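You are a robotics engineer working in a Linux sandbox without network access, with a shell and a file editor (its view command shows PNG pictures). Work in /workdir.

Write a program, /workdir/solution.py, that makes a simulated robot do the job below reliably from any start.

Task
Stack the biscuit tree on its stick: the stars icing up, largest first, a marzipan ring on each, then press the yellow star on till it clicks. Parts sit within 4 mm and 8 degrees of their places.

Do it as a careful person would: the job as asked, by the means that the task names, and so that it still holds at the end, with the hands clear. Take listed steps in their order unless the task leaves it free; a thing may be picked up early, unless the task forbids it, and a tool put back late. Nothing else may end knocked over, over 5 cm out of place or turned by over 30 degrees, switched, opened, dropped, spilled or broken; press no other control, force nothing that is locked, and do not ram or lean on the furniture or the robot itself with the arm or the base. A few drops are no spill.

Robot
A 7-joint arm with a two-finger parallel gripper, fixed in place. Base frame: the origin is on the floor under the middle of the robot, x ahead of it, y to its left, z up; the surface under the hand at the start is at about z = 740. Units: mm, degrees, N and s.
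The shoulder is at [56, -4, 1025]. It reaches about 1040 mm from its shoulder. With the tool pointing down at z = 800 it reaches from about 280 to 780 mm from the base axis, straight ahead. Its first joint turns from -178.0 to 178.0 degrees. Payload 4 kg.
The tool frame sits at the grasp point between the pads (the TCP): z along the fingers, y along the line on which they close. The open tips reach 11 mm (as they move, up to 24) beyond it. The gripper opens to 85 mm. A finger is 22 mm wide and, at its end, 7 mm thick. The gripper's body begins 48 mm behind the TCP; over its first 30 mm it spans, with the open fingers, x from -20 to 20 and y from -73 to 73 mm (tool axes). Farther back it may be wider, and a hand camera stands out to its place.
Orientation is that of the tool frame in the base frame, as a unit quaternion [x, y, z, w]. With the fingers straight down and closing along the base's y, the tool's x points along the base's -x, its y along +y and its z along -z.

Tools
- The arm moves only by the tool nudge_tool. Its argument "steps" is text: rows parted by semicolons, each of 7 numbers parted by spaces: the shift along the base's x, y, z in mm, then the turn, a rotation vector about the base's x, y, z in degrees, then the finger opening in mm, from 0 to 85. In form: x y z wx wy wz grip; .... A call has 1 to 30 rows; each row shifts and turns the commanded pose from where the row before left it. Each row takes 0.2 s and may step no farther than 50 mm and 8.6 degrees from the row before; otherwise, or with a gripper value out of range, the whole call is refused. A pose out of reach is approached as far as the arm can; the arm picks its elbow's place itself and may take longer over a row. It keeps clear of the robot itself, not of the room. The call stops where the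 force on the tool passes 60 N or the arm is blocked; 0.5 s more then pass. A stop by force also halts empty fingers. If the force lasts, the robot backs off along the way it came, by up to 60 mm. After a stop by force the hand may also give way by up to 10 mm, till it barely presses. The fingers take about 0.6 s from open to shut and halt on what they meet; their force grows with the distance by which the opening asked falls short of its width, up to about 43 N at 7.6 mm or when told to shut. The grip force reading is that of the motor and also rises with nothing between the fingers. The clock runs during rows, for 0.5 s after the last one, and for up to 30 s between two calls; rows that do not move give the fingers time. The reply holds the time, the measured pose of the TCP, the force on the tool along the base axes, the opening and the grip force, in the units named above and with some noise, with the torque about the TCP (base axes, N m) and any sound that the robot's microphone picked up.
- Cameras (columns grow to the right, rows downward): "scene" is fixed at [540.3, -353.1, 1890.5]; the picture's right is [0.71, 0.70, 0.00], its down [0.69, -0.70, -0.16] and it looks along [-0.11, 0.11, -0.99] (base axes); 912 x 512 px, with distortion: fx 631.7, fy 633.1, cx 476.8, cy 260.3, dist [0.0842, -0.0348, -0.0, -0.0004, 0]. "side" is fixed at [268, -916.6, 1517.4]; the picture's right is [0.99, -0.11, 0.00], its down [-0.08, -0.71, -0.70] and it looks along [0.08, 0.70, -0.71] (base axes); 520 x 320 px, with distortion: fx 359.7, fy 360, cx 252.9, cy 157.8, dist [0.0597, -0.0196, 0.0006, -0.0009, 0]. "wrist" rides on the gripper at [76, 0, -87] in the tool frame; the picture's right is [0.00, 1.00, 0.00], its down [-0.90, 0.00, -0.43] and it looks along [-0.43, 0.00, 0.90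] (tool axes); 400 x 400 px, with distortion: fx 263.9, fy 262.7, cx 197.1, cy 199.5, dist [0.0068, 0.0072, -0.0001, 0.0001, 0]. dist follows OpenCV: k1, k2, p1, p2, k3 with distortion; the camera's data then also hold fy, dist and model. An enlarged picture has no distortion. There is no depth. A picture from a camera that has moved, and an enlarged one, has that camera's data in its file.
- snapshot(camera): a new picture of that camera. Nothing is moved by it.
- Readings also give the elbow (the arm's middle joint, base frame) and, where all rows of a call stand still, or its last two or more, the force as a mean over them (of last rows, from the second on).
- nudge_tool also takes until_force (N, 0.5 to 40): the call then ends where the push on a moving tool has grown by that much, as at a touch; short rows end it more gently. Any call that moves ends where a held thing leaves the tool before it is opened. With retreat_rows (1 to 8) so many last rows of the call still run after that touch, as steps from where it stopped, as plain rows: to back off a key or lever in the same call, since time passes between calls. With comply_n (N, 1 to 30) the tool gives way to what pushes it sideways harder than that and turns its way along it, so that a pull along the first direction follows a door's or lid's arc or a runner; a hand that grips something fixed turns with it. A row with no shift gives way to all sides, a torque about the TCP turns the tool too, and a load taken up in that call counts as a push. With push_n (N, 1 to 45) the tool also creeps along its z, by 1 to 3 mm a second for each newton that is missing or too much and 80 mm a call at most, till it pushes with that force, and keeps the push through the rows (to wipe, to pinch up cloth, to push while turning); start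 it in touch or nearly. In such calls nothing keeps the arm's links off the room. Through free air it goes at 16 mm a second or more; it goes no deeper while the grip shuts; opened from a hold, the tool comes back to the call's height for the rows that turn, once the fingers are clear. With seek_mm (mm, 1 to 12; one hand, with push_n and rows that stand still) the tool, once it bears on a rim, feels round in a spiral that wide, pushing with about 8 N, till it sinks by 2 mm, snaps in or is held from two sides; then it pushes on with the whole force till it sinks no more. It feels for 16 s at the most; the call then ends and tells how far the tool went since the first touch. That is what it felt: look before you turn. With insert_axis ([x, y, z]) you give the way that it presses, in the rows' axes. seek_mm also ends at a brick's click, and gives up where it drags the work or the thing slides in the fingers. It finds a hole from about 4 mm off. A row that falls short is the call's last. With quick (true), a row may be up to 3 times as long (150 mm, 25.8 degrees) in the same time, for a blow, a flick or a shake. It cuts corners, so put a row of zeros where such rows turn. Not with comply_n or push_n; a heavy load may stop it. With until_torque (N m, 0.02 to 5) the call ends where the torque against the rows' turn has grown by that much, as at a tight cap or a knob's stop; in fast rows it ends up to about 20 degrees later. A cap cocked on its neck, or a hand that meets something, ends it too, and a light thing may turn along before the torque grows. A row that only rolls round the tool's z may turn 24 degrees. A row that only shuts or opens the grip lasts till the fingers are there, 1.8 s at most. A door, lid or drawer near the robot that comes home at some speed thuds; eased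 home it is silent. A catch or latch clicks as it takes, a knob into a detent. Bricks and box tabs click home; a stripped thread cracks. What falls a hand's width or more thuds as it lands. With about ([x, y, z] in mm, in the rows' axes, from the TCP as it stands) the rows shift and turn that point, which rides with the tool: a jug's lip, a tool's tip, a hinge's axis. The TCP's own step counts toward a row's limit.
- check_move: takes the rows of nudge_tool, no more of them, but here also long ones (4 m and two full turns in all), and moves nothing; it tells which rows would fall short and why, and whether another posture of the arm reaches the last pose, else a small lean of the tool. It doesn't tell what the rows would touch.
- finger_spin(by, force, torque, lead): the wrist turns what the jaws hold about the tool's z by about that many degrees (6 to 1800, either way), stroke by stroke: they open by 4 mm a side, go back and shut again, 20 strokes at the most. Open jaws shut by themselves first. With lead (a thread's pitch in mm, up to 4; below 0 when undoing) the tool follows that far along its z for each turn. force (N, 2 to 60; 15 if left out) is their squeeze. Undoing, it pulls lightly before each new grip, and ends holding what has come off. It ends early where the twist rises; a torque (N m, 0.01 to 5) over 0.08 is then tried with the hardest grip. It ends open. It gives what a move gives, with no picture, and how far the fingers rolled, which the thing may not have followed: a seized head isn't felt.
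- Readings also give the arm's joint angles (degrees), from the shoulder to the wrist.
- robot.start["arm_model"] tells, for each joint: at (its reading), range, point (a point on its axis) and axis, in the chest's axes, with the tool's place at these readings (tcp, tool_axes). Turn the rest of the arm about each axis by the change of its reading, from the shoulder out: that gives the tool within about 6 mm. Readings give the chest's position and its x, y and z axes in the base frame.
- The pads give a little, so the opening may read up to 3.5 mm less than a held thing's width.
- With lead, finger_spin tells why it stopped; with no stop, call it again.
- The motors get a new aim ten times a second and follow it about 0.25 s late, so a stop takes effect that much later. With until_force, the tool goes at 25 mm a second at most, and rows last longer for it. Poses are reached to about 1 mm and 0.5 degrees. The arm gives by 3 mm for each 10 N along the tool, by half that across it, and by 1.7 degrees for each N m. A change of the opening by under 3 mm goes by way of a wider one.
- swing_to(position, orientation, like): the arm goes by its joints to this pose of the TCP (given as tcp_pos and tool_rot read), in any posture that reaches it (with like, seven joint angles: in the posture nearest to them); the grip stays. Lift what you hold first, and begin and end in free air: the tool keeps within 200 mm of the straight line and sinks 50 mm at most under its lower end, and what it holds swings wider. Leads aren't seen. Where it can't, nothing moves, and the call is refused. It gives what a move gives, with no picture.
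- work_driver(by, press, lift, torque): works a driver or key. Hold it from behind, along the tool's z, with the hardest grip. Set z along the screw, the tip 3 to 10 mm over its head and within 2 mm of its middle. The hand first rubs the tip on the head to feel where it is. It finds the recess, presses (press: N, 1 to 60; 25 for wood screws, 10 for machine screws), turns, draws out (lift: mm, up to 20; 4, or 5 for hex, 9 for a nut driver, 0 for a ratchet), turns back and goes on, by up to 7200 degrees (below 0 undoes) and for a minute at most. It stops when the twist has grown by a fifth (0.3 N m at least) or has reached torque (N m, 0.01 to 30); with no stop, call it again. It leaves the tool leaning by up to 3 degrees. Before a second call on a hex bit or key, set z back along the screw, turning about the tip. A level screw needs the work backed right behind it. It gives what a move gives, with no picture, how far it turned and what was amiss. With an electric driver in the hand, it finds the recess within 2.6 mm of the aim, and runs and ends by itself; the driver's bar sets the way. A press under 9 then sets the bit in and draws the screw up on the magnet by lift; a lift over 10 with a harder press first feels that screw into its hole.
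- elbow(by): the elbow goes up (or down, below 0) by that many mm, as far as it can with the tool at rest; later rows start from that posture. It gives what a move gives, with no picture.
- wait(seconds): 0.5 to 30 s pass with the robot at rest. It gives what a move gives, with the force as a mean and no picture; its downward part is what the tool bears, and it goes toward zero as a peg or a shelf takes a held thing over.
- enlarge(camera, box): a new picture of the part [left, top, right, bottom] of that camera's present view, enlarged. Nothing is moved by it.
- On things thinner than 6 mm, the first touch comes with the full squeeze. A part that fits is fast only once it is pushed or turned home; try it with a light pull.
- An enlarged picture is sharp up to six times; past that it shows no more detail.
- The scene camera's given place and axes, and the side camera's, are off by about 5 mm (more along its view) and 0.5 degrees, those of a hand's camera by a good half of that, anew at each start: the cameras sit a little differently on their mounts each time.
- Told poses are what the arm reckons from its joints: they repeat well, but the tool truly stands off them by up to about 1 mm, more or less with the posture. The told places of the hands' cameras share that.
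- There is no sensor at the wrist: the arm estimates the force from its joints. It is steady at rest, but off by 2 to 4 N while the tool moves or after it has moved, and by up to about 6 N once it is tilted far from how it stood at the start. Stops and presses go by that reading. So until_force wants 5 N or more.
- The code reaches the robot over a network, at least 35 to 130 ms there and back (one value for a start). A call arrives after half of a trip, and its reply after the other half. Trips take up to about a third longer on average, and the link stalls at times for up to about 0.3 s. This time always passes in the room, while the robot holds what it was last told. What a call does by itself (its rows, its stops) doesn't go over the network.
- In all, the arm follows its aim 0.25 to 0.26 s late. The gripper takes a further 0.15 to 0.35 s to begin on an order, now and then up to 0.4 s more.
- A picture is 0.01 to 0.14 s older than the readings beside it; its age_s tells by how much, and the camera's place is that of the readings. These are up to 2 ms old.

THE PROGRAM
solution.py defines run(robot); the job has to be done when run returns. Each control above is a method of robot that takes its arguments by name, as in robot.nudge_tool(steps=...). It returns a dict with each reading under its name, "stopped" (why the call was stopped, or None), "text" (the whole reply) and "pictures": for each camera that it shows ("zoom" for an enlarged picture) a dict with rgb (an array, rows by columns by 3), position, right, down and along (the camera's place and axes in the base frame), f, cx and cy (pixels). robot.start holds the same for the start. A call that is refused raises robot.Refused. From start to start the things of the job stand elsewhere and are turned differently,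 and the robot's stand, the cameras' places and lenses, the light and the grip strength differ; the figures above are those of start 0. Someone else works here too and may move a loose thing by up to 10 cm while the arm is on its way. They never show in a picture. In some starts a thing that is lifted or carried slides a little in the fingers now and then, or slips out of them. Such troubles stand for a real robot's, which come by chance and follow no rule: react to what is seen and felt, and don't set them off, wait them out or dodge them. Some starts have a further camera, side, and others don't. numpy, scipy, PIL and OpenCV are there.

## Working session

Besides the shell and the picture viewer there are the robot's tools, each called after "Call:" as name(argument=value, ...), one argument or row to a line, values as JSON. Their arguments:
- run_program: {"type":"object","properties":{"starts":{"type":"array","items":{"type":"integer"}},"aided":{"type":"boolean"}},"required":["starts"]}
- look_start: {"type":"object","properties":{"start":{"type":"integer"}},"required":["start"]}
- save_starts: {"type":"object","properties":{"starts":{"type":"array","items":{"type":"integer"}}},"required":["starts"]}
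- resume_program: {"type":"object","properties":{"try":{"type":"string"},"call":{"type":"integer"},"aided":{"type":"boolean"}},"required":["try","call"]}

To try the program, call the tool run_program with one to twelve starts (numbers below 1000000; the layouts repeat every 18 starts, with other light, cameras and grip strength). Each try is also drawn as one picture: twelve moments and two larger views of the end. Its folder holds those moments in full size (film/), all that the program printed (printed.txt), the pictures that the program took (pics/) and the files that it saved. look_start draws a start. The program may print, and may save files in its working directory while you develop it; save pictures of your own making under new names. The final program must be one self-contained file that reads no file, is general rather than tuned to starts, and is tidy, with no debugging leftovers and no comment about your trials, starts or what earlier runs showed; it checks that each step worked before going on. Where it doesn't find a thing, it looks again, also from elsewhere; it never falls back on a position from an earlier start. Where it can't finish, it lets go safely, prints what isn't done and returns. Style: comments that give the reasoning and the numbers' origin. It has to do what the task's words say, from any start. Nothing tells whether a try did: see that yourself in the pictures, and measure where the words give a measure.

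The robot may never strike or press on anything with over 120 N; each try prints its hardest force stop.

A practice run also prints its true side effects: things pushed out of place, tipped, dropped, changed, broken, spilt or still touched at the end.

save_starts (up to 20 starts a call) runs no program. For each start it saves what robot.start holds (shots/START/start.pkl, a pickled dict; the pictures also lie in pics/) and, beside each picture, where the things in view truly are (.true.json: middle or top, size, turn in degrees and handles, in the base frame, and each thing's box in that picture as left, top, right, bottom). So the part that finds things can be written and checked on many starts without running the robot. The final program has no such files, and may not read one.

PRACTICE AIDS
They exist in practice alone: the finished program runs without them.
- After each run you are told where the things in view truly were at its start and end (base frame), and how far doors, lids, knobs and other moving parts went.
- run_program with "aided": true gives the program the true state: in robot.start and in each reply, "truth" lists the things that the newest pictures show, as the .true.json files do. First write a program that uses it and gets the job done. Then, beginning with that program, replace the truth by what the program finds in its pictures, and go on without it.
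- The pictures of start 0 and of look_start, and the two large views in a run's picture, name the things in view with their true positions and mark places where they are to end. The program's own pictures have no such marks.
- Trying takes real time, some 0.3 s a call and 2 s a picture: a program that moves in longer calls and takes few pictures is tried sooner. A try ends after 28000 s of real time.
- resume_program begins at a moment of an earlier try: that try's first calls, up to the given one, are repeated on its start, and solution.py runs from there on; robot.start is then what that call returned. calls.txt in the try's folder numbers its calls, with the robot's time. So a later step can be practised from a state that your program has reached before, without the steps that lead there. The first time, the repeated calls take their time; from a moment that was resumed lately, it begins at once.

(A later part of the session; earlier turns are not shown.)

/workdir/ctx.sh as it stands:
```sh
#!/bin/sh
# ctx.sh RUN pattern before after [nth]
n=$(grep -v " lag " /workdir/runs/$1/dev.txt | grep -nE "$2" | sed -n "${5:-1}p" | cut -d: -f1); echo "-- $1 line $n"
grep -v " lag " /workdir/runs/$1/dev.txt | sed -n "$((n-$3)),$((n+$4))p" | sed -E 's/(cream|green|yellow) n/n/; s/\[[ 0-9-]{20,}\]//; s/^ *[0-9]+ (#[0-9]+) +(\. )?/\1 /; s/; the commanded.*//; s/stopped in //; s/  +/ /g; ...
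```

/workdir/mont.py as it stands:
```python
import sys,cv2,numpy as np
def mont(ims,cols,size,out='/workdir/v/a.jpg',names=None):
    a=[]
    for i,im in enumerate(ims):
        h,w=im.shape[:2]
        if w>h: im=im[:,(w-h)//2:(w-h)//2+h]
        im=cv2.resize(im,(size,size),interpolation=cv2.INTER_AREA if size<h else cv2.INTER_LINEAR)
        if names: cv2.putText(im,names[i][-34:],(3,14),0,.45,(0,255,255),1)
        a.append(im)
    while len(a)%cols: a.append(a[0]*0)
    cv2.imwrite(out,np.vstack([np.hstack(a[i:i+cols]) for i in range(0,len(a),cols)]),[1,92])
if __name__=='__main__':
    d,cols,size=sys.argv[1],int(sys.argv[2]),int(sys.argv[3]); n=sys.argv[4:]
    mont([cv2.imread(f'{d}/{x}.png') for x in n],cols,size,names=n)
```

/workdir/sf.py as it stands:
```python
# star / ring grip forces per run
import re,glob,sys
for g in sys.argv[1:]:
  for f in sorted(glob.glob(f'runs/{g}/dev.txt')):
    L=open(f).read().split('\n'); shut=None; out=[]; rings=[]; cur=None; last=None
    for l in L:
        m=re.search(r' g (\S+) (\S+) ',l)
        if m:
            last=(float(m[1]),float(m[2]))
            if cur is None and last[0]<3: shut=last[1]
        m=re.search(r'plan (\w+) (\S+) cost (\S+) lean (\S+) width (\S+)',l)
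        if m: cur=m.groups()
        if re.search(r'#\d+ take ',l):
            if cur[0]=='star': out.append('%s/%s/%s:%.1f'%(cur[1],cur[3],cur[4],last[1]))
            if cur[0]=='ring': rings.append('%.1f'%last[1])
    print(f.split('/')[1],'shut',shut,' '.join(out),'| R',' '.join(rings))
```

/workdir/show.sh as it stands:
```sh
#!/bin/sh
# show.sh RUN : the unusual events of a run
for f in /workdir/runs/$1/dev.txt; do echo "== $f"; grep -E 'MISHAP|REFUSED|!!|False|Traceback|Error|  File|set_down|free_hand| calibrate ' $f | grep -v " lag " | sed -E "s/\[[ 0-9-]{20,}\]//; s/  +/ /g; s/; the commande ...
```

Call:
run_program(
  starts=[107,108,109,110,111,112,113,114,115,116,117,118],
)

```text
start 107: the program ran to its end; ended at 882 s after 679 calls; force stops 0; side effects: none; picture: runs/037_start107/film.png
truly, at the start (base frame, mm): tree stand middle [444.0, 409.0, 834.0], turned 42.0 degrees; star biscuit middle [257.0, 661.0, 760.0], turned 113.0 degrees; marzipan ring middle [82.0, 362.0, 746.0], turned -12.0 degrees; star biscuit middle [523.0, 57.0, 763.0], turned -131.0 degrees; marzipan ring middle [348.0, 612.0, 746.0], turned 127.0 degrees; star biscuit middle [544.0, 278.0, 763.0], turned 1.0 degrees; marzipan ring middle [129.0, 631.0, 746.0], turned 13.0 degrees; star biscuit middle [314.0, 288.0, 745.0], turned -43.0 degrees; marzipan ring middle [593.0, 186.0, 764.0], turned -31.0 degrees; star biscuit middle [691.0, 252.0, 754.0], turned 14.0 degrees; marzipan ring middle [466.0, -23.0, 746.0], turned -33.0 degrees; star biscuit middle [9.0, 496.0, 745.0], turned -100.0 degrees; marzipan ring middle [420.0, 226.0, 764.0], turned 32.0 degrees; star biscuit middle [240.0, 522.0, 763.0], turned 43.0 degrees; marzipan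 ring middle [361.0, 93.0, 746.0], turned -149.0 degrees; sugar star middle [565.0, -23.0, 763.0], turned 98.0 degrees
truly, at the end (base frame, mm): tree stand middle [444.0, 409.0, 834.0], turned 42.0 degrees; star biscuit middle [443.0, 409.0, 765.0], turned 60.0 degrees; marzipan ring middle [445.0, 408.0, 863.0], turned 79.0 degrees; star biscuit middle [443.0, 409.0, 787.0], turned -60.0 degrees; marzipan ring middle [444.0, 408.0, 819.0], turned 48.0 degrees; star biscuit middle [444.0, 409.0, 809.0], turned -135.0 degrees; marzipan ring middle [444.0, 409.0, 885.0], turned 156.0 degrees; star biscuit middle [444.0, 409.0, 830.0], turned 105.0 degrees; marzipan ring middle [445.0, 408.0, 841.0], turned 171.0 degrees; star biscuit middle [444.0, 409.0, 852.0], turned -60.0 degrees; marzipan ring middle [444.0, 409.0, 907.0], turned 49.0 degrees; star biscuit middle [444.0, 409.0, 874.0], turned -135.0 degrees; marzipan ring middle [444.0, 409.0, 776.0], turned 38.0 degrees; star biscuit middle [444.0, 409.0, 896.0], turned -135.0 degrees; marzipan ring middle [444.0, 409.0, 798.0], turned -95.0 degrees; sugar star middle [444.0, 409.0, 939.0], turned -60.0 degrees
stacked 15 real 797 cpu 65

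start 108: the program ran to its end; ended at 341 s after 174 calls; force stops 0; side effects: tree star0 broken; picture: runs/037_start108/film.png
truly, at the start (base frame, mm): tree stand middle [581.0, -171.0, 834.0], turned -133.0 degrees; star biscuit middle [693.0, 188.0, 759.0], turned 152.0 degrees; marzipan ring middle [579.0, 142.0, 746.0], turned -81.0 degrees; star biscuit middle [238.0, -354.0, 755.0], turned 146.0 degrees; marzipan ring middle [563.0, -264.0, 746.0], turned -74.0 degrees; star biscuit middle [595.0, -459.0, 745.0], turned 164.0 degrees; marzipan ring middle [861.0, 36.0, 746.0], turned 78.0 degrees; star biscuit middle [685.0, -55.0, 763.0], turned 11.0 degrees; marzipan ring middle [341.0, -267.0, 764.0], turned -77.0 degrees; star biscuit middle [462.0, -515.0, 745.0], turned -29.0 degrees; marzipan ring middle [474.0, -102.0, 746.0], turned -86.0 degrees; star biscuit middle [858.0, -54.0, 761.0], turned -135.0 degrees; marzipan ring middle [373.0, -211.0, 764.0], turned -168.0 degrees; star biscuit middle [757.0, -199.0, 745.0], turned -79.0 degrees; marzipan ring middle [323.0, -125.0, 746.0], turned -148.0 degrees; sugar star middle [650.0, -266.0, 763.0], turned 59.0 degrees
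truly, at the end (base frame, mm): tree stand middle [581.0, -171.0, 834.0], turned -133.0 degrees; star biscuit middle [-4032.0, 8136.0, -60001.0], turned -125.0 degrees; marzipan ring middle [579.0, 142.0, 746.0], turned -81.0 degrees; star biscuit middle [238.0, -354.0, 755.0], turned 146.0 degrees; marzipan ring middle [563.0, -264.0, 746.0], turned -74.0 degrees; star biscuit middle [595.0, -459.0, 745.0], turned 164.0 degrees; marzipan ring middle [861.0, 36.0, 746.0], turned 78.0 degrees; star biscuit middle [685.0, -55.0, 763.0], turned 11.0 degrees; marzipan ring middle [341.0, -267.0, 764.0], turned -77.0 degrees; star biscuit middle [462.0, -515.0, 745.0], turned -29.0 degrees; marzipan ring middle [468.0, -94.0, 746.0], turned -112.0 degrees; star biscuit middle [869.0, -66.0, 755.0], turned -135.0 degrees; marzipan ring middle [373.0, -211.0, 764.0], turned -168.0 degrees; star biscuit middle [757.0, -199.0, 745.0], turned -79.0 degrees; marzipan ring middle [323.0, -125.0, 746.0], turned -148.0 degrees; sugar star middle [650.0, -266.0, 763.0], turned 59.0 degrees
stacked 0 real 364 cpu 92

start 109: the program ran to its end; ended at 1282 s after 765 calls; force stops 0; side effects: tree ring0 broken; picture: runs/037_start109/film.png
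truly, at the start (base frame, mm): tree stand middle [593.0, -301.0, 834.0], turned 47.0 degrees; star biscuit middle [776.0, -356.0, 745.0], turned 24.0 degrees; marzipan ring middle [722.0, 33.0, 746.0], turned 5.0 degrees; star biscuit middle [307.0, -520.0, 745.0], turned -49.0 degrees; marzipan ring middle [714.0, -231.0, 764.0], turned -81.0 degrees; star biscuit middle [573.0, -486.0, 760.0], turned -111.0 degrees; marzipan ring middle [478.0, -259.0, 746.0], turned 175.0 degrees; star biscuit middle [841.0, -113.0, 763.0], turned 140.0 degrees; marzipan ring middle [520.0, -218.0, 746.0], turned -92.0 degrees; star biscuit middle [364.0, -320.0, 763.0], turned 134.0 degrees; marzipan ring middle [259.0, -441.0, 746.0], turned 72.0 degrees; star biscuit middle [824.0, 28.0, 745.0], turned 2.0 degrees; marzipan ring middle [418.0, -171.0, 746.0], turned -101.0 degrees; star biscuit middle [863.0, -222.0, 745.0], turned 155.0 degrees; marzipan ring middle [392.0, -581.0, 746.0], turned -68.0 degrees; sugar star middle [433.0, -226.0, 763.0], turned 45.0 degrees
truly, at the end (base frame, mm): tree stand middle [648.0, -318.0, 834.0], turned 45.0 degrees; star biscuit middle [647.0, -319.0, 765.0], turned -15.0 degrees; marzipan ring middle [723.0, 33.0, 746.0], turned 9.0 degrees; star biscuit middle [648.0, -319.0, 787.0], turned -61.0 degrees; marzipan ring middle [648.0, -317.0, 776.0], turned -91.0 degrees; star biscuit middle [648.0, -318.0, 809.0], turned -120.0 degrees; marzipan ring middle [649.0, -318.0, 798.0], turned 2.0 degrees; star biscuit middle [648.0, -318.0, 830.0], turned 105.0 degrees; marzipan ring middle [648.0, -319.0, 841.0], turned -83.0 degrees; star biscuit middle [648.0, -319.0, 852.0], turned 120.0 degrees; marzipan ring middle [649.0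, -318.0, 863.0], turned 124.0 degrees; star biscuit middle [648.0, -317.0, 874.0], turned -75.0 degrees; marzipan ring middle [648.0, -318.0, 819.0], turned -93.0 degrees; star biscuit middle [649.0, -318.0, 896.0], turned 105.0 degrees; marzipan ring middle [648.0, -318.0, 885.0], turned -41.0 degrees; sugar star middle [433.0, -226.0, 763.0], turned 45.0 degrees
stacked 13 real 1137 cpu 257

start 110: the program ran to its end; ended at 973 s after 720 calls; force stops 0; side effects: tree ring4 broken; picture: runs/037_start110/film.png
truly, at the start (base frame, mm): tree stand middle [610.0, -116.0, 834.0], turned -129.0 degrees; star biscuit middle [802.0, -183.0, 745.0], turned 92.0 degrees; marzipan ring middle [821.0, 20.0, 764.0], turned 115.0 degrees; star biscuit middle [379.0, -416.0, 763.0], turned 47.0 degrees; marzipan ring middle [488.0, -6.0, 746.0], turned 19.0 degrees; star biscuit middle [580.0, -495.0, 756.0], turned -66.0 degrees; marzipan ring middle [534.0, 59.0, 746.0], turned -48.0 degrees; star biscuit middle [899.0, 82.0, 762.0], turned -58.0 degrees; marzipan ring middle [454.0, -164.0, 746.0], turned -9.0 degrees; star biscuit middle [420.0, -519.0, 761.0], turned -66.0 degrees; marzipan ring middle [511.0, -301.0, 764.0], turned 117.0 degrees; star biscuit middle [893.0, -55.0, 763.0], turned -89.0 degrees; marzipan ring middle [470.0, -79.0, 746.0], turned 164.0 degrees; star biscuit middle [768.0, -24.0, 763.0], turned -77.0 degrees; marzipan ring middle [341.0, -268.0, 764.0], turned -119.0 degrees; sugar star middle [220.0, -257.0, 763.0], turned 118.0 degrees
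truly, at the end (base frame, mm): tree stand middle [610.0, -115.0, 834.0], turned -129.0 degrees; star biscuit middle [610.0, -115.0, 765.0], turned 135.0 degrees; marzipan ring middle [610.0, -115.0, 776.0], turned -22.0 degrees; star biscuit middle [610.0, -115.0, 787.0], turned 120.0 degrees; marzipan ring middle [610.0, -116.0, 841.0], turned 31.0 degrees; star biscuit middle [610.0, -115.0, 809.0], turned -105.0 degrees; marzipan ring middle [610.0, -116.0, 863.0], turned -69.0 degrees; star biscuit middle [610.0, -115.0, 830.0], turned 165.0 degrees; marzipan ring middle [609.0, -115.0, 798.0], turned 167.0 degrees; star biscuit middle [610.0, -115.0, 852.0], turned 0.0 degrees; marzipan ring middle [610.0, -115.0, 907.0], turned -162.0 degrees; star biscuit middle [610.0, -116.0, 874.0], turned -165.0 degrees; marzipan ring middle [610.0, -115.0, 819.0], turned 171.0 degrees; star biscuit middle [610.0, -115.0, 896.0], turned -135.0 degrees; marzipan ring middle [610.0, -115.0, 885.0], turned -63.0 degrees; sugar star middle [610.0, -115.0, 939.0], turned -90.0 degrees
stacked 15 real 866 cpu 74

start 111: the program ran to its end; ended at 801 s after 601 calls; force stops 0; side effects: none; picture: runs/037_start111/film.png
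truly, at the start (base frame, mm): tree stand middle [625.0, -100.0, 834.0], turned -126.0 degrees; star biscuit middle [779.0, -10.0, 763.0], turned -134.0 degrees; marzipan ring middle [647.0, 197.0, 746.0], turned -90.0 degrees; star biscuit middle [512.0, 7.0, 745.0], turned 142.0 degrees; marzipan ring middle [466.0, -88.0, 746.0], turned 140.0 degrees; star biscuit middle [473.0, -296.0, 763.0], turned 144.0 degrees; marzipan ring middle [730.0, 204.0, 764.0], turned -55.0 degrees; star biscuit middle [846.0, 174.0, 755.0], turned -48.0 degrees; marzipan ring middle [672.0, -224.0, 746.0], turned 103.0 degrees; star biscuit middle [302.0, -338.0, 763.0], turned -148.0 degrees; marzipan ring middle [242.0, -182.0, 746.0], turned -38.0 degrees; star biscuit middle [684.0, 98.0, 763.0], turned -145.0 degrees; marzipan ring middle [345.0, -252.0, 764.0], turned 73.0 degrees; star biscuit middle [868.0, -103.0, 745.0], turned 77.0 degrees; marzipan ring middle [426.0, -377.0, 764.0], turned 36.0 degrees; sugar star middle [608.0, -342.0, 763.0], turned -146.0 degrees
truly, at the end (base frame, mm): tree stand middle [625.0, -100.0, 834.0], turned -126.0 degrees; star biscuit middle [625.0, -100.0, 765.0], turned -165.0 degrees; marzipan ring middle [625.0, -100.0, 907.0], turned 5.0 degrees; star biscuit middle [626.0, -100.0, 787.0], turned -60.0 degrees; marzipan ring middle [626.0, -100.0, 798.0], turned -55.0 degrees; star biscuit middle [626.0, -99.0, 809.0], turned -15.0 degrees; marzipan ring middle [626.0, -100.0, 819.0], turned -121.0 degrees; star biscuit middle [625.0, -101.0, 830.0], turned -30.0 degrees; marzipan ring middle [626.0, -101.0, 776.0], turned -30.0 degrees; star biscuit middle [626.0, -100.0, 852.0], turned 60.0 degrees; marzipan ring middle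 [625.0, -100.0, 841.0], turned 104.0 degrees; star biscuit middle [626.0, -100.0, 874.0], turned 150.0 degrees; marzipan ring middle [626.0, -101.0, 885.0], turned 114.0 degrees; star biscuit middle [625.0, -99.0, 896.0], turned -60.0 degrees; marzipan ring middle [625.0, -101.0, 863.0], turned 64.0 degrees; sugar star middle [625.0, -100.0, 939.0], turned 60.0 degrees
stacked 15 real 764 cpu 59

start 112: the program ran to its end; ended at 902 s after 677 calls; force stops 0; side effects: none; picture: runs/037_start112/film.png
truly, at the start (base frame, mm): tree stand middle [541.0, -293.0, 834.0], turned -136.0 degrees; star biscuit middle [732.0, -258.0, 760.0], turned -57.0 degrees; marzipan ring middle [704.0, 66.0, 746.0], turned 162.0 degrees; star biscuit middle [473.0, -149.0, 745.0], turned -135.0 degrees; marzipan ring middle [809.0, -52.0, 746.0], turned 11.0 degrees; star biscuit middle [338.0, -307.0, 758.0], turned 83.0 degrees; marzipan ring middle [791.0, -124.0, 764.0], turned 34.0 degrees; star biscuit middle [645.0, -33.0, 763.0], turned -43.0 degrees; marzipan ring middle [584.0, -191.0, 746.0], turned -128.0 degrees; star biscuit middle [315.0, -654.0, 754.0], turned 18.0 degrees; marzipan ring middle [147.0, -358.0, 746.0], turned 74.0 degrees; star biscuit middle [667.0, -364.0, 745.0], turned -86.0 degrees; marzipan ring middle [398.0, -391.0, 764.0], turned -140.0 degrees; star biscuit middle [608.0, 58.0, 757.0], turned 146.0 degrees; marzipan ring middle [170.0, -433.0, 746.0], turned 68.0 degrees; sugar star middle [582.0, -402.0, 763.0], turned 55.0 degrees
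truly, at the end (base frame, mm): tree stand middle [541.0, -293.0, 834.0], turned -136.0 degrees; star biscuit middle [541.0, -294.0, 765.0], turned -45.0 degrees; marzipan ring middle [541.0, -294.0, 863.0], turned -32.0 degrees; star biscuit middle [542.0, -293.0, 787.0], turned -165.0 degrees; marzipan ring middle [541.0, -294.0, 819.0], turned -141.0 degrees; star biscuit middle [541.0, -293.0, 809.0], turned 30.0 degrees; marzipan ring middle [542.0, -293.0, 798.0], turned -130.0 degrees; star biscuit middle [541.0, -292.0, 830.0], turned -60.0 degrees; marzipan ring middle [542.0, -294.0, 907.0], turned -133.0 degrees; star biscuit middle [541.0, -292.0, 852.0], turned 45.0 degrees; marzipan ring middle [541.0, -293.0, 841.0], turned -93.0 degrees; star biscuit middle [541.0, -294.0, 874.0], turned 165.0 degrees; marzipan ring middle [542.0, -294.0, 776.0], turned 61.0 degrees; star biscuit middle [541.0, -293.0, 896.0], turned -150.0 degrees; marzipan ring middle [541.0, -293.0, 885.0], turned 171.0 degrees; sugar star middle [541.0, -293.0, 939.0], turned -120.0 degrees
stacked 15 real 827 cpu 64

start 113: the program did not end by itself; ended at 762 s after 590 calls; force stops 0; side effects: none; picture: runs/037_start113/film.png
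truly, at the start (base frame, mm): tree stand middle [635.0, -173.0, 834.0], turned -135.0 degrees; star biscuit middle [921.0, -72.0, 759.0], turned 41.0 degrees; marzipan ring middle [554.0, 45.0, 746.0], turned 97.0 degrees; star biscuit middle [295.0, -383.0, 745.0], turned -42.0 degrees; marzipan ring middle [698.0, 160.0, 746.0], turned 178.0 degrees; star biscuit middle [606.0, -412.0, 763.0], turned -32.0 degrees; marzipan ring middle [755.0, 176.0, 764.0], turned 21.0 degrees; star biscuit middle [873.0, 138.0, 745.0], turned 153.0 degrees; marzipan ring middle [544.0, -97.0, 746.0], turned -63.0 degrees; star biscuit middle [513.0, -522.0, 755.0], turned -112.0 degrees; marzipan ring middle [706.0, -311.0, 746.0], turned 130.0 degrees; star biscuit middle [798.0, 77.0, 763.0], turned 69.0 degrees; marzipan ring middle [408.0, -293.0, 764.0], turned -33.0 degrees; star biscuit middle [592.0, 3.0, 754.0], turned -45.0 degrees; marzipan ring middle [451.0, -313.0, 764.0], turned 9.0 degrees; sugar star middle [292.0, -230.0, 763.0], turned -106.0 degrees
truly, at the end (base frame, mm): tree stand middle [635.0, -173.0, 834.0], turned -135.0 degrees; star biscuit middle [634.0, -174.0, 765.0], turned 91.0 degrees; marzipan ring middle [635.0, -173.0, 819.0], turned 87.0 degrees; star biscuit middle [635.0, -172.0, 787.0], turned -31.0 degrees; marzipan ring middle [635.0, -173.0, 863.0], turned 160.0 degrees; star biscuit middle [635.0, -173.0, 809.0], turned 0.0 degrees; marzipan ring middle [634.0, -173.0, 885.0], turned -5.0 degrees; star biscuit middle [634.0, -173.0, 830.0], turned 150.0 degrees; marzipan ring middle [635.0, -173.0, 776.0], turned -47.0 degrees; star biscuit middle [635.0, -173.0, 852.0], turned -105.0 degrees; marzipan ring middle [534.0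, -310.0, 764.0], turned 139.0 degrees; star biscuit middle [634.0, -174.0, 874.0], turned 46.0 degrees; marzipan ring middle [635.0, -173.0, 798.0], turned 74.0 degrees; star biscuit middle [635.0, -172.0, 896.0], turned 1.0 degrees; marzipan ring middle [634.0, -174.0, 841.0], turned 76.0 degrees; sugar star middle [292.0, -230.0, 763.0], turned -106.0 degrees

start 114: the program ran to its end; ended at 773 s after 620 calls; force stops 0; side effects: none; picture: runs/037_start114/film.png
truly, at the start (base frame, mm): tree stand middle [612.0, -216.0, 834.0], turned -135.0 degrees; star biscuit middle [763.0, -115.0, 763.0], turned -135.0 degrees; marzipan ring middle [945.0, -34.0, 746.0], turned -91.0 degrees; star biscuit middle [323.0, -385.0, 763.0], turned -144.0 degrees; marzipan ring middle [723.0, -243.0, 746.0], turned -67.0 degrees; star biscuit middle [554.0, -493.0, 755.0], turned -69.0 degrees; marzipan ring middle [692.0, -45.0, 764.0], turned -34.0 degrees; star biscuit middle [726.0, 118.0, 763.0], turned 113.0 degrees; marzipan ring middle [534.0, -134.0, 746.0], turned 161.0 degrees; star biscuit middle [405.0, -554.0, 761.0], turned 58.0 degrees; marzipan ring middle [474.0, -149.0, 746.0], turned 36.0 degrees; star biscuit middle [568.0, -72.0, 745.0], turned 161.0 degrees; marzipan ring middle [368.0, -137.0, 746.0], turned 56.0 degrees; star biscuit middle [843.0, -197.0, 745.0], turned -86.0 degrees; marzipan ring middle [394.0, -290.0, 764.0], turned 117.0 degrees; sugar star middle [685.0, -151.0, 763.0], turned -39.0 degrees
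truly, at the end (base frame, mm): tree stand middle [612.0, -216.0, 834.0], turned -135.0 degrees; star biscuit middle [612.0, -215.0, 765.0], turned -165.0 degrees; marzipan ring middle [612.0, -215.0, 907.0], turned 158.0 degrees; star biscuit middle [612.0, -216.0, 787.0], turned 60.0 degrees; marzipan ring middle [611.0, -216.0, 776.0], turned -65.0 degrees; star biscuit middle [612.0, -215.0, 809.0], turned -60.0 degrees; marzipan ring middle [612.0, -216.0, 819.0], turned -65.0 degrees; star biscuit middle [611.0, -215.0, 830.0], turned 75.0 degrees; marzipan ring middle [611.0, -215.0, 798.0], turned 179.0 degrees; star biscuit middle [611.0, -215.0, 852.0], turned 60.0 degrees; marzipan ring middle [612.0, -216.0, 885.0], turned 72.0 degrees; star biscuit middle [612.0, -215.0, 874.0], turned -180.0 degrees; marzipan ring middle [612.0, -215.0, 863.0], turned 117.0 degrees; star biscuit middle [612.0, -215.0, 896.0], turned -120.0 degrees; marzipan ring middle [612.0, -216.0, 841.0], turned 149.0 degrees; sugar star middle [612.0, -216.0, 939.0], turned -15.0 degrees
stacked 15 real 720 cpu 61

start 115: the program ran to its end; ended at 771 s after 588 calls; force stops 0; side effects: none; picture: runs/037_start115/film.png
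truly, at the start (base frame, mm): tree stand middle [562.0, -200.0, 834.0], turned -146.0 degrees; star biscuit middle [818.0, -100.0, 758.0], turned -87.0 degrees; marzipan ring middle [455.0, -148.0, 746.0], turned -150.0 degrees; star biscuit middle [361.0, -329.0, 763.0], turned 138.0 degrees; marzipan ring middle [452.0, -21.0, 746.0], turned 77.0 degrees; star biscuit middle [518.0, -417.0, 757.0], turned -120.0 degrees; marzipan ring middle [527.0, -71.0, 746.0], turned 122.0 degrees; star biscuit middle [736.0, 110.0, 761.0], turned -44.0 degrees; marzipan ring middle [373.0, -504.0, 764.0], turned 4.0 degrees; star biscuit middle [232.0, -448.0, 745.0], turned -16.0 degrees; marzipan ring middle [366.0, -176.0, 751.0], turned 133.0 degrees; star biscuit middle [679.0, 192.0, 745.0], turned -32.0 degrees; marzipan ring middle [436.0, -279.0, 764.0], turned -158.0 degrees; star biscuit middle [720.0, -253.0, 745.0], turned -156.0 degrees; marzipan ring middle [394.0, -142.0, 746.0], turned 41.0 degrees; sugar star middle [174.0, -290.0, 763.0], turned 63.0 degrees
truly, at the end (base frame, mm): tree stand middle [567.0, -201.0, 834.0], turned -147.0 degrees; star biscuit middle [566.0, -200.0, 765.0], turned -45.0 degrees; marzipan ring middle [568.0, -201.0, 776.0], turned -115.0 degrees; star biscuit middle [566.0, -200.0, 787.0], turned 147.0 degrees; marzipan ring middle [566.0, -201.0, 863.0], turned 45.0 degrees; star biscuit middle [567.0, -200.0, 809.0], turned -51.0 degrees; marzipan ring middle [567.0, -200.0, 841.0], turned 105.0 degrees; star biscuit middle [567.0, -200.0, 830.0], turned -51.0 degrees; marzipan ring middle [567.0, -201.0, 907.0], turned -58.0 degrees; star biscuit middle [566.0, -201.0, 852.0], turned 42.0 degrees; marzipan ring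 middle [566.0, -200.0, 885.0], turned -124.0 degrees; star biscuit middle [566.0, -201.0, 874.0], turned -118.0 degrees; marzipan ring middle [567.0, -200.0, 819.0], turned 63.0 degrees; star biscuit middle [567.0, -201.0, 896.0], turned -180.0 degrees; marzipan ring middle [567.0, -200.0, 798.0], turned 95.0 degrees; sugar star middle [567.0, -201.0, 939.0], turned -75.0 degrees
stacked 15 real 721 cpu 57

start 116: the program ran to its end; ended at 799 s after 600 calls; force stops 0; side effects: none; picture: runs/037_start116/film.png
truly, at the start (base frame, mm): tree stand middle [612.0, -145.0, 834.0], turned -135.0 degrees; star biscuit middle [763.0, -45.0, 763.0], turned -135.0 degrees; marzipan ring middle [494.0, -90.0, 746.0], turned 13.0 degrees; star biscuit middle [410.0, -274.0, 763.0], turned -97.0 degrees; marzipan ring middle [698.0, 252.0, 746.0], turned -40.0 degrees; star biscuit middle [616.0, -329.0, 756.0], turned -149.0 degrees; marzipan ring middle [465.0, -43.0, 746.0], turned -97.0 degrees; star biscuit middle [778.0, 204.0, 754.0], turned 99.0 degrees; marzipan ring middle [322.0, -129.0, 746.0], turned 130.0 degrees; star biscuit middle [234.0, -319.0, 745.0], turned 40.0 degrees; marzipan ring middle [504.0, -200.0, 764.0], turned -23.0 degrees; star biscuit middle [581.0, 0.0, 745.0], turned -146.0 degrees; marzipan ring middle [532.0, -427.0, 746.0], turned 87.0 degrees; star biscuit middle [526.0, 72.0, 745.0], turned -73.0 degrees; marzipan ring middle [416.0, -397.0, 764.0], turned -52.0 degrees; sugar star middle [708.0, -193.0, 763.0], turned 67.0 degrees
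truly, at the end (base frame, mm): tree stand middle [612.0, -145.0, 834.0], turned -135.0 degrees; star biscuit middle [612.0, -145.0, 765.0], turned -180.0 degrees; marzipan ring middle [612.0, -145.0, 798.0], turned -15.0 degrees; star biscuit middle [612.0, -145.0, 787.0], turned -90.0 degrees; marzipan ring middle [612.0, -146.0, 907.0], turned -108.0 degrees; star biscuit middle [611.0, -145.0, 809.0], turned -165.0 degrees; marzipan ring middle [611.0, -145.0, 841.0], turned -104.0 degrees; star biscuit middle [611.0, -144.0, 830.0], turned 15.0 degrees; marzipan ring middle [611.0, -146.0, 819.0], turned -121.0 degrees; star biscuit middle [611.0, -145.0, 852.0], turned 120.0 degrees; marzipan ring middle [612.0, -145.0, 776.0], turned 159.0 degrees; star biscuit middle [611.0, -145.0, 874.0], turned -135.0 degrees; marzipan ring middle [612.0, -146.0, 885.0], turned 70.0 degrees; star biscuit middle [612.0, -145.0, 896.0], turned 45.0 degrees; marzipan ring middle [612.0, -145.0, 863.0], turned -42.0 degrees; sugar star middle [612.0, -145.0, 939.0], turned -75.0 degrees
stacked 15 real 735 cpu 59

start 117: the program ran to its end; ended at 725 s after 571 calls; force stops 0; side effects: none; picture: runs/037_start117/film.png
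truly, at the start (base frame, mm): tree stand middle [589.0, -152.0, 834.0], turned -134.0 degrees; star biscuit middle [770.0, -52.0, 763.0], turned -132.0 degrees; marzipan ring middle [809.0, -167.0, 746.0], turned 172.0 degrees; star biscuit middle [272.0, -360.0, 745.0], turned -30.0 degrees; marzipan ring middle [919.0, 66.0, 746.0], turned 47.0 degrees; star biscuit middle [574.0, -374.0, 756.0], turned 131.0 degrees; marzipan ring middle [613.0, 160.0, 746.0], turned 86.0 degrees; star biscuit middle [744.0, 207.0, 756.0], turned -79.0 degrees; marzipan ring middle [519.0, -69.0, 746.0], turned 51.0 degrees; star biscuit middle [509.0, -453.0, 745.0], turned 71.0 degrees; marzipan ring middle [452.0, -80.0, 746.0], turned -51.0 degrees; star biscuit middle [904.0, -1.0, 763.0], turned 42.0 degrees; marzipan ring middle [228.0, -278.0, 746.0], turned 85.0 degrees; star biscuit middle [655.0, -282.0, 745.0], turned 158.0 degrees; marzipan ring middle [424.0, -250.0, 764.0], turned -11.0 degrees; sugar star middle [402.0, -175.0, 781.0], turned -35.0 degrees
truly, at the end (base frame, mm): tree stand middle [589.0, -152.0, 834.0], turned -134.0 degrees; star biscuit middle [590.0, -152.0, 765.0], turned -165.0 degrees; marzipan ring middle [590.0, -152.0, 776.0], turned 105.0 degrees; star biscuit middle [589.0, -152.0, 787.0], turned -31.0 degrees; marzipan ring middle [589.0, -151.0, 885.0], turned 84.0 degrees; star biscuit middle [589.0, -152.0, 809.0], turned 105.0 degrees; marzipan ring middle [589.0, -151.0, 863.0], turned 8.0 degrees; star biscuit middle [589.0, -152.0, 830.0], turned -90.0 degrees; marzipan ring middle [589.0, -152.0, 798.0], turned -159.0 degrees; star biscuit middle [589.0, -151.0, 852.0], turned 45.0 degrees; marzipan ring middle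 [589.0, -152.0, 819.0], turned 162.0 degrees; star biscuit middle [589.0, -152.0, 874.0], turned 120.0 degrees; marzipan ring middle [589.0, -152.0, 907.0], turned 16.0 degrees; star biscuit middle [589.0, -152.0, 896.0], turned 165.0 degrees; marzipan ring middle [589.0, -152.0, 841.0], turned 16.0 degrees; sugar star middle [589.0, -152.0, 939.0], turned -75.0 degrees
stacked 15 real 679 cpu 57

start 118: the program ran to its end; ended at 772 s after 590 calls; force stops 0; side effects: none; picture: runs/037_start118/film.png
truly, at the start (base frame, mm): tree stand middle [362.0, -481.0, 834.0], turned 86.0 degrees; star biscuit middle [548.0, -608.0, 763.0], turned -164.0 degrees; marzipan ring middle [735.0, -515.0, 746.0], turned -71.0 degrees; star biscuit middle [114.0, -481.0, 763.0], turned -157.0 degrees; marzipan ring middle [390.0, -599.0, 746.0], turned 14.0 degrees; star biscuit middle [260.0, -685.0, 745.0], turned -90.0 degrees; marzipan ring middle [474.0, -375.0, 746.0], turned -55.0 degrees; star biscuit middle [610.0, -469.0, 763.0], turned 169.0 degrees; marzipan ring middle [430.0, -657.0, 746.0], turned -55.0 degrees; star biscuit middle [-9.0, -534.0, 745.0], turned -105.0 degrees; marzipan ring middle [471.0, -519.0, 746.0], turned 94.0 degrees; star biscuit middle [717.0, -612.0, 759.0], turned -161.0 degrees; marzipan ring middle [291.0, -337.0, 746.0], turned 24.0 degrees; star biscuit middle [688.0, -326.0, 745.0], turned 83.0 degrees; marzipan ring middle [119.0, -662.0, 746.0], turned 175.0 degrees; sugar star middle [30.0, -430.0, 763.0], turned 89.0 degrees
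truly, at the end (base frame, mm): tree stand middle [362.0, -481.0, 834.0], turned 86.0 degrees; star biscuit middle [362.0, -481.0, 765.0], turned 150.0 degrees; marzipan ring middle [362.0, -480.0, 885.0], turned -171.0 degrees; star biscuit middle [361.0, -481.0, 787.0], turned -120.0 degrees; marzipan ring middle [361.0, -481.0, 819.0], turned -102.0 degrees; star biscuit middle [362.0, -481.0, 809.0], turned -76.0 degrees; marzipan ring middle [362.0, -481.0, 841.0], turned 19.0 degrees; star biscuit middle [362.0, -481.0, 830.0], turned 135.0 degrees; marzipan ring middle [362.0, -481.0, 776.0], turned -46.0 degrees; star biscuit middle [362.0, -480.0, 852.0], turned 165.0 degrees; marzipan ring middle [362.0, -481.0, 907.0], turned 108.0 degrees; star biscuit middle [362.0, -481.0, 874.0], turned 180.0 degrees; marzipan ring middle [362.0, -481.0, 798.0], turned -117.0 degrees; star biscuit middle [361.0, -481.0, 896.0], turned 30.0 degrees; marzipan ring middle [362.0, -481.0, 863.0], turned 180.0 degrees; sugar star middle [362.0, -481.0, 939.0], turned -105.0 degrees
stacked 15 real 729 cpu 62
```

```bash
cd /workdir; echo 113; cat runs/037_start113/printed.txt | tail -5; tail -3 runs/037_start113/calls.txt; ls runs/037_start113; tail -4 runs/037_start113/dev.txt | cut -c1-150; ./show.sh '037_start1[01][089]' 150 | grep -vE "free_hand|add False|calibrate|heard: snap|REFUSED|sees_seated False"
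```

```text
113
588 758.8 s nudge_tool
589 762.0 s swing_to
590 762.0 s snapshot
calls.txt
dev.txt
film
film.png
pics
printed.txt
solution.py
  757 #587 sees_seated True 190_sees_seated_12 green n6 m0.77 p[ 634.8 -172.7  895.1] d[-0.1  0.4 -1.9] tilt0.6
  757 #587 add True
  757 #588    . nudge [635.3, -172.3, 1007.4] F [0.8, 0.2, 0.4] g 59.3 0.0 [ 4 40 16 62 15 76 96] 
  759 #589    . swing [509.7, -328.0, 1007.3] F [0.7, 0.1, -0.5] g 59.3 0.0 [-51  34  -1  71 -26  76  97] 
== /workdir/runs/037_start108/dev.txt
 96 #55 . nudge [557.6, -211.9, 992.8] F [0.3, 0.0, 0.7] g 56.4 0.1 !! heard: crash stopped in row 1: the held thing left the tool
 98 #55 MISHAP over_tip a move was cut short (stopped in row 1: the held thing left the tool) | 22_sight_0 green n6 m0.87 p[ 582.2 -169. 951.4] d[ 4.9
 98 #56 MISHAP sight it slipped out of the fingers | 23_sight_0 green n1 m0.27 p[ 582.8 -168.2 955.1] d[0.3 0.3 3.9] tilt32.8
 336 #171 MISHAP add it is nowhere to be seen | 92_survey_0 red n1 m0.78 p[ 582.6 -169.9 739.5] d[ 1.4 1.4 -0. ] tilt0.0
== /workdir/runs/037_start109/dev.txt
 106 #62 MISHAP over_tip it is held so that it can't go down the stick | 29_follow_stand_0 red n1 m0.77 p[ 648.4 -317.7 739.6] d[ 0.1 -0.1 -0. ] tilt0
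 122 #67 set_down None
 301 #211 . nudge [719.0, 30.2, 767.2] F [1.1, 3.4, 1.0] g 23.4 0.0 !! stopped in row 1: the held thing left the tool
 318 #227 MISHAP take the fingers didn't close on it properly | 80_reach_for_3 cream n2 m0.92 p[721.4 32.7 746. ] d[-0.3 -1.6 0. ] tilt0.6
 344 #241 . nudge [477.0, -265.7, 766.9] F [2.8, 2.4, 0.7] g 22.4 0.1 !! stopped in row 1: the held thing left the tool
 835 #601 MISHAP reach_for it is no longer where it was | 207_reach_for_13 cream n2 m0.34 p[721.6 34.9 750.4] d[-0.1 0.1 -2.5] tilt45.6
 906 #631 MISHAP reach_for the hand has no room to take it | 224_inspect_13 cream n90 m0.46 p[ 630.7 -286. 803.8] d[ 3.5 -1.5 -0.2] tilt89.6
 1152 #712 MISHAP reach_for it is no longer where it was | 273_reach_for_13 cream n2 m0.28 p[721.9 36.2 751.4] d[ 0.1 1.5 -1.4] tilt45.4
 1180 #726 MISHAP reach_for the hand has no room to take it | 279_inspect_13 cream n126 m0.46 p[ 658.6 -328.6 752.4] d[18.4 17.7 0.3] tilt82.0
 1249 #749 MISHAP reach_for the hand has no room to take it | 291_inspect_13 cream n126 m0.48 p[ 628.1 -334.2 825.5] d[-8.6 12. -0.5] tilt86.6
 1272 #759 MISHAP reach_for the hand has no room to take it | 295_inspect_13 cream n108 m0.48 p[ 628.1 -335.3 826.6] d[-1.5 10.6 0.5] tilt88.1
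== /workdir/runs/037_start110/dev.txt
 313 #240 MISHAP take the fingers didn't close on it properly | 76_reach_for_4 green n2 m0.87 p[ 580. -493.6 755.7] d[ 0.5 0.2 -0.6] tilt15.2
 431 #330 MISHAP over_tip it is held so that it can't go down the stick | 107_follow_stand_6 red n1 m0.74 p[ 609.2 -115.2 739.7] d[ 0. -0.2 0. ] tilt0
 447 #336 set_down None
 679 #528 . nudge [512.4, -297.6, 785.9] F [0.0, 0.8, 1.6] g 22.1 0.1 !! stopped in row 1: the held thing left the tool
 700 #547 MISHAP take the fingers didn't close on it properly | 173_reach_for_11 cream n2 m0.97 p[ 510.1 -300.6 764.1] d[ 0.4 -0.6 0.1] tilt0.5
 873 #650 set_down None
 922 #683 . nudge [611.3, -115.4, 948.6] F [-1.0, 0.7, 1.0] g 23.2 3.4 !! stopped in row 4: the held thing left the tool
== /workdir/runs/037_start118/dev.txt
 563 #429 MISHAP over_tip it is held so that it can't go down the stick | 154_follow_stand_10 red n1 m0.90 p[ 362.4 -482. 740. ] d[ 0.1 0. -0. ] tilt0
 578 #435 set_down None
```

```bash
cd /workdir && W=150 ./ctx.sh 037_start108 crash 16 0; W=110 ./ctx.sh 037_start109 "MISHAP take" 26 0 | sed -E 's/nudge //; s/row 1: the held thing left the tool/LEFT/'; W=110 ./ctx.sh 037_start110 "MISHAP take" 28 0 2 | sed -E 's/nudge //; s/row 1: the held thing left the tool/LEFT/'; python3 sf.py '037_start10[89]' 037_start110
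```

```text
-- 037_start108 line 53
#40 reach_for 19_reach_for_0 n2 m1.00 p[693.7 187.9 758.5] d[-0.1 0.1 -0.5] tilt17.6
#41 nudge [677.0, 154.9, 835.0] F [0.2, 0.3, -0.3] g 68.4 0.0 
#42 nudge [676.9, 154.9, 834.9] F [0.3, 0.2, -0.4] g 68.4 0.0 
#43 nudge [676.7, 155.7, 789.1] F [0.4, 0.0, -0.8] g 68.4 0.0 
#44 nudge [676.8, 155.7, 789.2] F [0.5, -0.2, -1.1] g 56.9 13.6 
#45 nudge [676.8, 155.7, 789.2] F [0.5, -0.2, -1.0] g 56.9 13.7 
#46 nudge [676.8, 155.7, 789.2] F [0.6, -0.4, -1.2] g 68.0 0.1 
#47 nudge [676.8, 155.7, 789.2] F [0.5, -0.4, -1.2] g 68.0 0.1 
#48 nudge [676.8, 155.8, 789.3] F [0.5, -0.5, -1.0] g 56.9 14.9 
#49 nudge [676.8, 155.8, 789.3] F [0.4, -0.4, -1.2] g 56.9 14.6 
#50 nudge [677.5, 155.5, 829.8] F [-0.4, -0.1, -2.1] g 56.9 15.0 
#51 sight 20_sight_0 n1 m0.92 p[698. 191.8 801.8] d[3.4 4. 2.6] tilt14.7
#51 take 20_sight_0 n1 m0.92 p[698. 191.8 801.8] d[3.4 4. 2.6] tilt14.7
#52 follow_stand [581.2 -171.3 927.5] 21_follow_stand_0 red n1 m0.65 p[581.3 -171.2 739.5] d[0.1 0.1 0. ] tilt0.0
#53 nudge [557.2, -211.8, 992.6] F [-0.2, 0.8, 0.1] g 56.9 14.5 
#54 sight 22_sight_0 n6 m0.87 p[582.2 -169. 951.4] d[4.9 8.1 -0.9] tilt26.3
#55 nudge [557.6, -211.9, 992.8] F [0.3, 0.0, 0.7] g 56.4 0.1 !! heard: crash row 1: the held thing left the tool
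-- 037_start109 line 261
#202 reach_for 80_reach_for_3 n2 m0.92 p[721.4 32.7 746. ] d[-0.3 -1.6 0. ] tilt0.6
#203 [719.6, 31.4, 812.7] F [1.3, 2.6, 0.3] g 34.6 0.1 
#204 [719.6, 31.4, 812.7] F [1.1, 3.0, -0.2] g 34.6 0.0 
#205 [719.0, 30.3, 767.0] F [1.1, 4.0, 1.1] g 34.6 0.1 
#206 [718.9, 30.2, 766.9] F [1.3, 3.6, 0.9] g 23.1 1.1 
#207 [718.9, 30.2, 766.9] F [1.5, 3.5, 1.4] g 23.1 0.9 
#208 [718.9, 30.2, 767.0] F [1.8, 3.4, 1.3] g 35.3 0.0 
#209 [718.9, 30.2, 767.0] F [1.9, 2.9, 0.8] g 35.3 0.0 
#210 [718.9, 30.2, 767.0] F [0.7, 2.8, 1.7] g 21.7 36.7 
#211 [719.0, 30.2, 767.2] F [1.1, 3.4, 1.0] g 23.4 0.0 !! LEFT
#212 [719.0, 30.2, 767.2] F [2.4, 3.2, 1.4] g 22.0 0.0 
#213 [719.0, 30.2, 767.2] F [1.9, 2.8, 1.7] g 22.0 0.0 
#214 [719.0, 30.2, 767.2] F [1.5, 2.8, 1.5] g 34.6 0.2 
#215 [719.0, 30.2, 767.2] F [1.3, 2.6, 1.6] g 34.6 0.1 
#216 [719.0, 30.2, 767.2] F [0.6, 2.6, 1.2] g 22.0 0.0 
#217 [719.0, 30.2, 767.2] F [0.3, 2.1, 1.8] g 22.0 0.1 
#218 [719.0, 30.2, 767.2] F [0.6, 1.6, 1.7] g 34.6 0.0 
#219 [719.0, 30.2, 767.2] F [0.7, 2.0, 1.7] g 34.6 0.0 
#220 [719.0, 30.2, 767.2] F [0.3, 1.9, 1.5] g 20.6 0.0 
#221 [719.0, 30.2, 767.2] F [0.6, 1.6, 1.6] g 20.6 0.0 
#222 [719.0, 30.2, 767.2] F [1.7, 1.5, 1.3] g 34.6 0.1 
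#223 [719.0, 30.2, 767.2] F [2.0, 1.6, 2.0] g 34.6 0.1 
#224 [719.0, 30.2, 767.2] F [2.5, 1.3, 1.6] g 20.6 0.0 
#225 [719.0, 30.2, 767.2] F [1.9, 1.6, 1.4] g 20.6 0.1 
#226 [719.0, 30.2, 767.2] F [2.1, 1.5, 1.4] g 34.6 0.1 
#227 [719.0, 30.2, 767.2] F [2.3, 1.5, 1.6] g 34.6 0.0 
#227 MISHAP take the fingers didn't close on it properly | 80_reach_for_3 n2 m0.92 p[721.4 32.7 746. ] d[-0.3 
-- 037_start110 line 646
#521 inspect 172_inspect_11 n1 m1.00 p[509.6 -299.9 763.8] d[0.5 -0.3 -0.2] tilt0.0
#521 plan ring 24.0 cost 2.1 lean 30 width 24 q[-17. 53. 0. 84. 36. 57. 54.]
#522 [511.6, -296.1, 895.3] F [-1.1, 0.6, 1.4] g 85.1 0.1 
#523 [511.9, -296.4, 831.2] F [0.1, 0.9, 0.8] g 85.1 0.0 
#524 reach_for 173_reach_for_11 n2 m0.97 p[510.1 -300.6 764.1] d[0.4 -0.6 0.1] tilt0.5
#525 [511.7, -296.5, 830.2] F [-0.1, 1.5, 0.7] g 35.6 0.0 
#526 [511.7, -296.5, 830.3] F [0.1, 1.3, 0.6] g 35.6 0.1 
#527 [512.5, -297.6, 785.9] F [0.3, 0.8, 2.1] g 35.6 0.0 
#528 [512.4, -297.6, 785.9] F [0.0, 0.8, 1.6] g 22.1 0.1 !! LEFT
#529 [512.4, -297.6, 785.9] F [0.2, 0.8, 1.7] g 22.1 0.1 
#530 [512.4, -297.6, 785.9] F [0.2, 0.7, 1.6] g 35.3 0.0 
#531 [512.4, -297.6, 785.9] F [0.5, 0.8, 1.6] g 35.3 0.0 
#532 [512.4, -297.6, 785.9] F [0.2, 0.6, 1.7] g 22.1 0.0 
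#533 [512.4, -297.6, 785.9] F [0.2, 0.7, 1.5] g 22.1 0.1 
#534 [512.4, -297.6, 785.9] F [0.3, 0.7, 1.4] g 35.3 0.1 
#535 [512.4, -297.6, 785.9] F [0.2, 0.7, 1.2] g 35.3 0.1 
#536 [512.4, -297.6, 785.9] F [0.1, 0.6, 1.3] g 21.3 0.1 
#537 [512.4, -297.6, 785.9] F [0.0, 0.8, 1.3] g 21.3 0.0 
#538 [512.4, -297.6, 785.9] F [0.1, 0.9, 1.3] g 35.3 0.1 
#539 [512.4, -297.6, 785.9] F [0.1, 1.0, 1.2] g 35.3 0.1 
#540 [512.4, -297.6, 785.9] F [0.1, 1.1, 1.4] g 21.3 0.1 
#541 [512.4, -297.6, 785.9] F [0.1, 0.9, 1.4] g 21.3 0.1 
#542 [512.4, -297.6, 785.9] F [0.1, 1.0, 1.4] g 35.3 0.0 
#543 [512.4, -297.6, 785.9] F [0.0, 1.2, 1.2] g 35.3 0.1 
#544 [512.4, -297.6, 785.9] F [0.1, 1.1, 1.3] g 21.3 0.1 
#545 [512.4, -297.6, 785.9] F [0.1, 1.1, 1.2] g 21.3 0.1 
#546 [512.4, -297.6, 785.9] F [0.1, 1.1, 1.1] g 35.3 0.2 
#547 [512.4, -297.6, 785.9] F [0.1, 1.1, 1.2] g 35.3 0.0 
#547 MISHAP take the fingers didn't close on it properly | 173_reach_for_11 n2 m0.97 p[510.1 -300.6 764.1] d[0
037_start108 shut 24.4 108/20/57:15.0 | R 
037_start109 shut 32.5 108/-45/57:15.3 108/20/57:15.4 98/20/52:12.1 88/25/47:11.3 78/25/42:10.9 68/40/68:12.2 58/25/58:11.6 48/35/48:11.6 | R 1.4 1.9 2.0 3.3 2.6 2.5
037_start110 shut 34.1 108/20/57:14.6 98/20/52:15.2 88/20/47:11.6 78/75/42:11.3 78/25/42:11.6 68/40/68:8.6 58/-30/58:12.2 48/25/48:12.0 | R 3.2 3.1 3.4 3.4 2.3 1.7 4.2 4.2
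```

```bash
cd /workdir && cat > rq.py <<'E'
import re,glob,sys,numpy as np
from collections import defaultdict
R=[]
for f in sorted(glob.glob(f'runs/{sys.argv[1]}/dev.txt')):
    cur=None; seq=[]; shut=None
    for l in open(f):
        m=re.search(r'plan (\w+) (\S+) cost \S+ lean (\S+)',l)
        if m: cur=m[1]; lean=m[3]; seq=[]
        m=re.search(r'#(\d+) .* g (\S+) (\S+) ',l)
        if m:
            w,F=float(m[2]),float(m[3])
            if cur is None and w<3: shut=F
            seq.append((w,F,'left' in l,m[1]))
        if re.search(r'#\d+ (MISHAP )?take ',l) and cur=='ring':
            k=0
            for i in range(1,len(seq)-1):
                if seq[i-1][0]>33 and seq[i][0]<=33 and seq[i-1][0]<37:
                    j=i
                    while j<len(seq) and seq[j][0]<=33: j+=1
                    R.append((f[5:-8],shut,lean,k,seq[i-1][0],seq[i:j])); k+=1
print(len(R))
for r in R:
    if any(x[1]>5 or x[2] for x in r[5]): print(*r[:5],' '.join('%s/%s%s'%(x[0],x[1],'L'*x[2]) for x in r[5][:4]))
for lo,hi in ((0,20),(20,25),(25,30),(30,40)):
    A=np.array([(r[5][min(1,len(r[5])-1)][:2]) for r in R if lo<r[1]<=hi and r[3]==0])
    print(lo,hi,len(A),'width',np.percentile(A[:,0],[0,10,50,90,100]),'force',np.percentile(A[:,1],[0,10,50,90,100]))
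E
python3 rq.py '03[1-7]_*'
```

```text
401
031_start2 16.1 30 2 34.7 26.4/0.1 22.4/1.2L 22.1/1.0
032_start33 30.0 34 0 34.8 22.9/0.1L 22.9/0.0
032_start35 26.1 38 0 34.9 22.4/0.7L 22.4/1.1
032_start35 26.1 38 0 34.9 22.4/0.8L 22.7/0.6
033_start36 16.3 38 1 34.6 22.4/7.2 23.1/2.3L 22.8/2.0 22.8/2.6
033_start46 25.2 34 1 35.2 22.0/29.6 22.0/1.3L 22.0/1.0
033_start52 15.9 46 0 35.6 22.0/18.4 23.2/1.8L 23.2/2.0 23.2/2.4
033_start52 15.9 34 1 36.9 23.2/1.6L 22.8/3.4 22.8/3.4
033_start52 15.9 75 0 34.8 23.2/7.2 23.6/1.2L 23.2/3.0
036_start106 23.5 30 0 34.8 22.8/1.1L 22.8/1.3 22.8/1.4
036_start39 18.4 10 0 34.7 22.1/18.7 23.2/1.9 23.2/1.6 23.2/1.3
036_start47 17.4 30 0 34.7 22.4/20.3 23.2/2.2L 23.2/2.1 23.2/2.7
036_start47 17.4 20 0 35.6 23.5/0.9L 23.5/1.3
036_start47 17.4 20 1 35.6 22.7/8.3 23.2/2.5L 23.2/2.5 23.2/2.5
036_start47 17.4 -50 2 35.6 22.1/9.3 22.4/1.9L 22.4/1.5
037_start109 32.5 -30 1 35.3 21.7/36.7 23.4/0.0L 22.0/0.0 22.0/0.0
037_start109 32.5 42 0 34.6 22.4/0.1L 22.4/0.2
037_start110 34.1 30 0 35.6 22.1/0.1L 22.1/0.1
037_start110 34.1 30 0 35.6 24.1/5.2 24.1/3.9 24.1/4.2
037_start111 22.6 38 1 35.2 23.1/3.6L 23.1/3.3 23.1/2.9
037_start112 16.8 38 0 34.9 23.0/2.8L 23.0/2.2 23.0/1.8
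037_start113 25.5 38 0 35.7 22.8/14.0 25.5/0.1L 22.8/0.0 22.8/0.1
037_start113 25.5 30 0 35.7 22.8/0.0L 22.8/0.0
037_start116 16.8 30 0 34.3 22.4/19.0 23.1/0.9L 23.1/1.0
0 20 105 width [22.7 22.8 23.2 23.6 23.8] force [0.  0.8 1.6 2.4 2.7]
20 25 50 width [22.1 22.8 23.2 23.5 23.7] force [0.1 0.8 1.7 2.8 3.2]
25 30 83 width [22.4 22.7 23.2 23.6 25.5] force [0.   0.5  1.8  3.18 3.9 ]
30 40 58 width [22.1 22.8 23.1 23.2 24.1] force [0.1  0.97 2.55 3.46 4.9 ]
```

```bash
cd /workdir && ls runs/037_start110/pics | sed -n '1,3p'; grep -n "MISHAP take" -A14 runs/037_start110/dev.txt | tail -15 | grep -E "inspect|reach" | cut -c1-140; python3 dev.py 037_start110 3 400 173-175; ls runs/037_start113/pics | tail -3; ulimit -a | grep -i mem; free -g | head -2
```

```text
000_scene.json
000_scene.png
000_side.json
791:  700 #547 MISHAP take the fingers didn't close on it properly | 173_reach_for_11 cream n2 m0.97 p[ 510.1 -300.6  764.1] d[ 0.4 -0.6  0.
800-  709 #554 inspect 175_inspect_11 cream n1 m1.00 p[ 341.4 -266.9  764. ] d[ 0.1 -0.5  0. ] tilt0.1
804-  717 #557 reach_for 176_reach_for_11 cream n2 m0.98 p[ 340.4 -267.6  764.4] d[-1.  -0.7  0.4] tilt0.6
635_zoom.png
638_wrist.json
638_wrist.png
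max locked memory           (kbytes, -l) 8192
max memory size             (kbytes, -m) unlimited
virtual memory              (kbytes, -v) unlimited
               total        used        free      shared  buff/cache   available
Mem:               3           0           2           0           0           3
```

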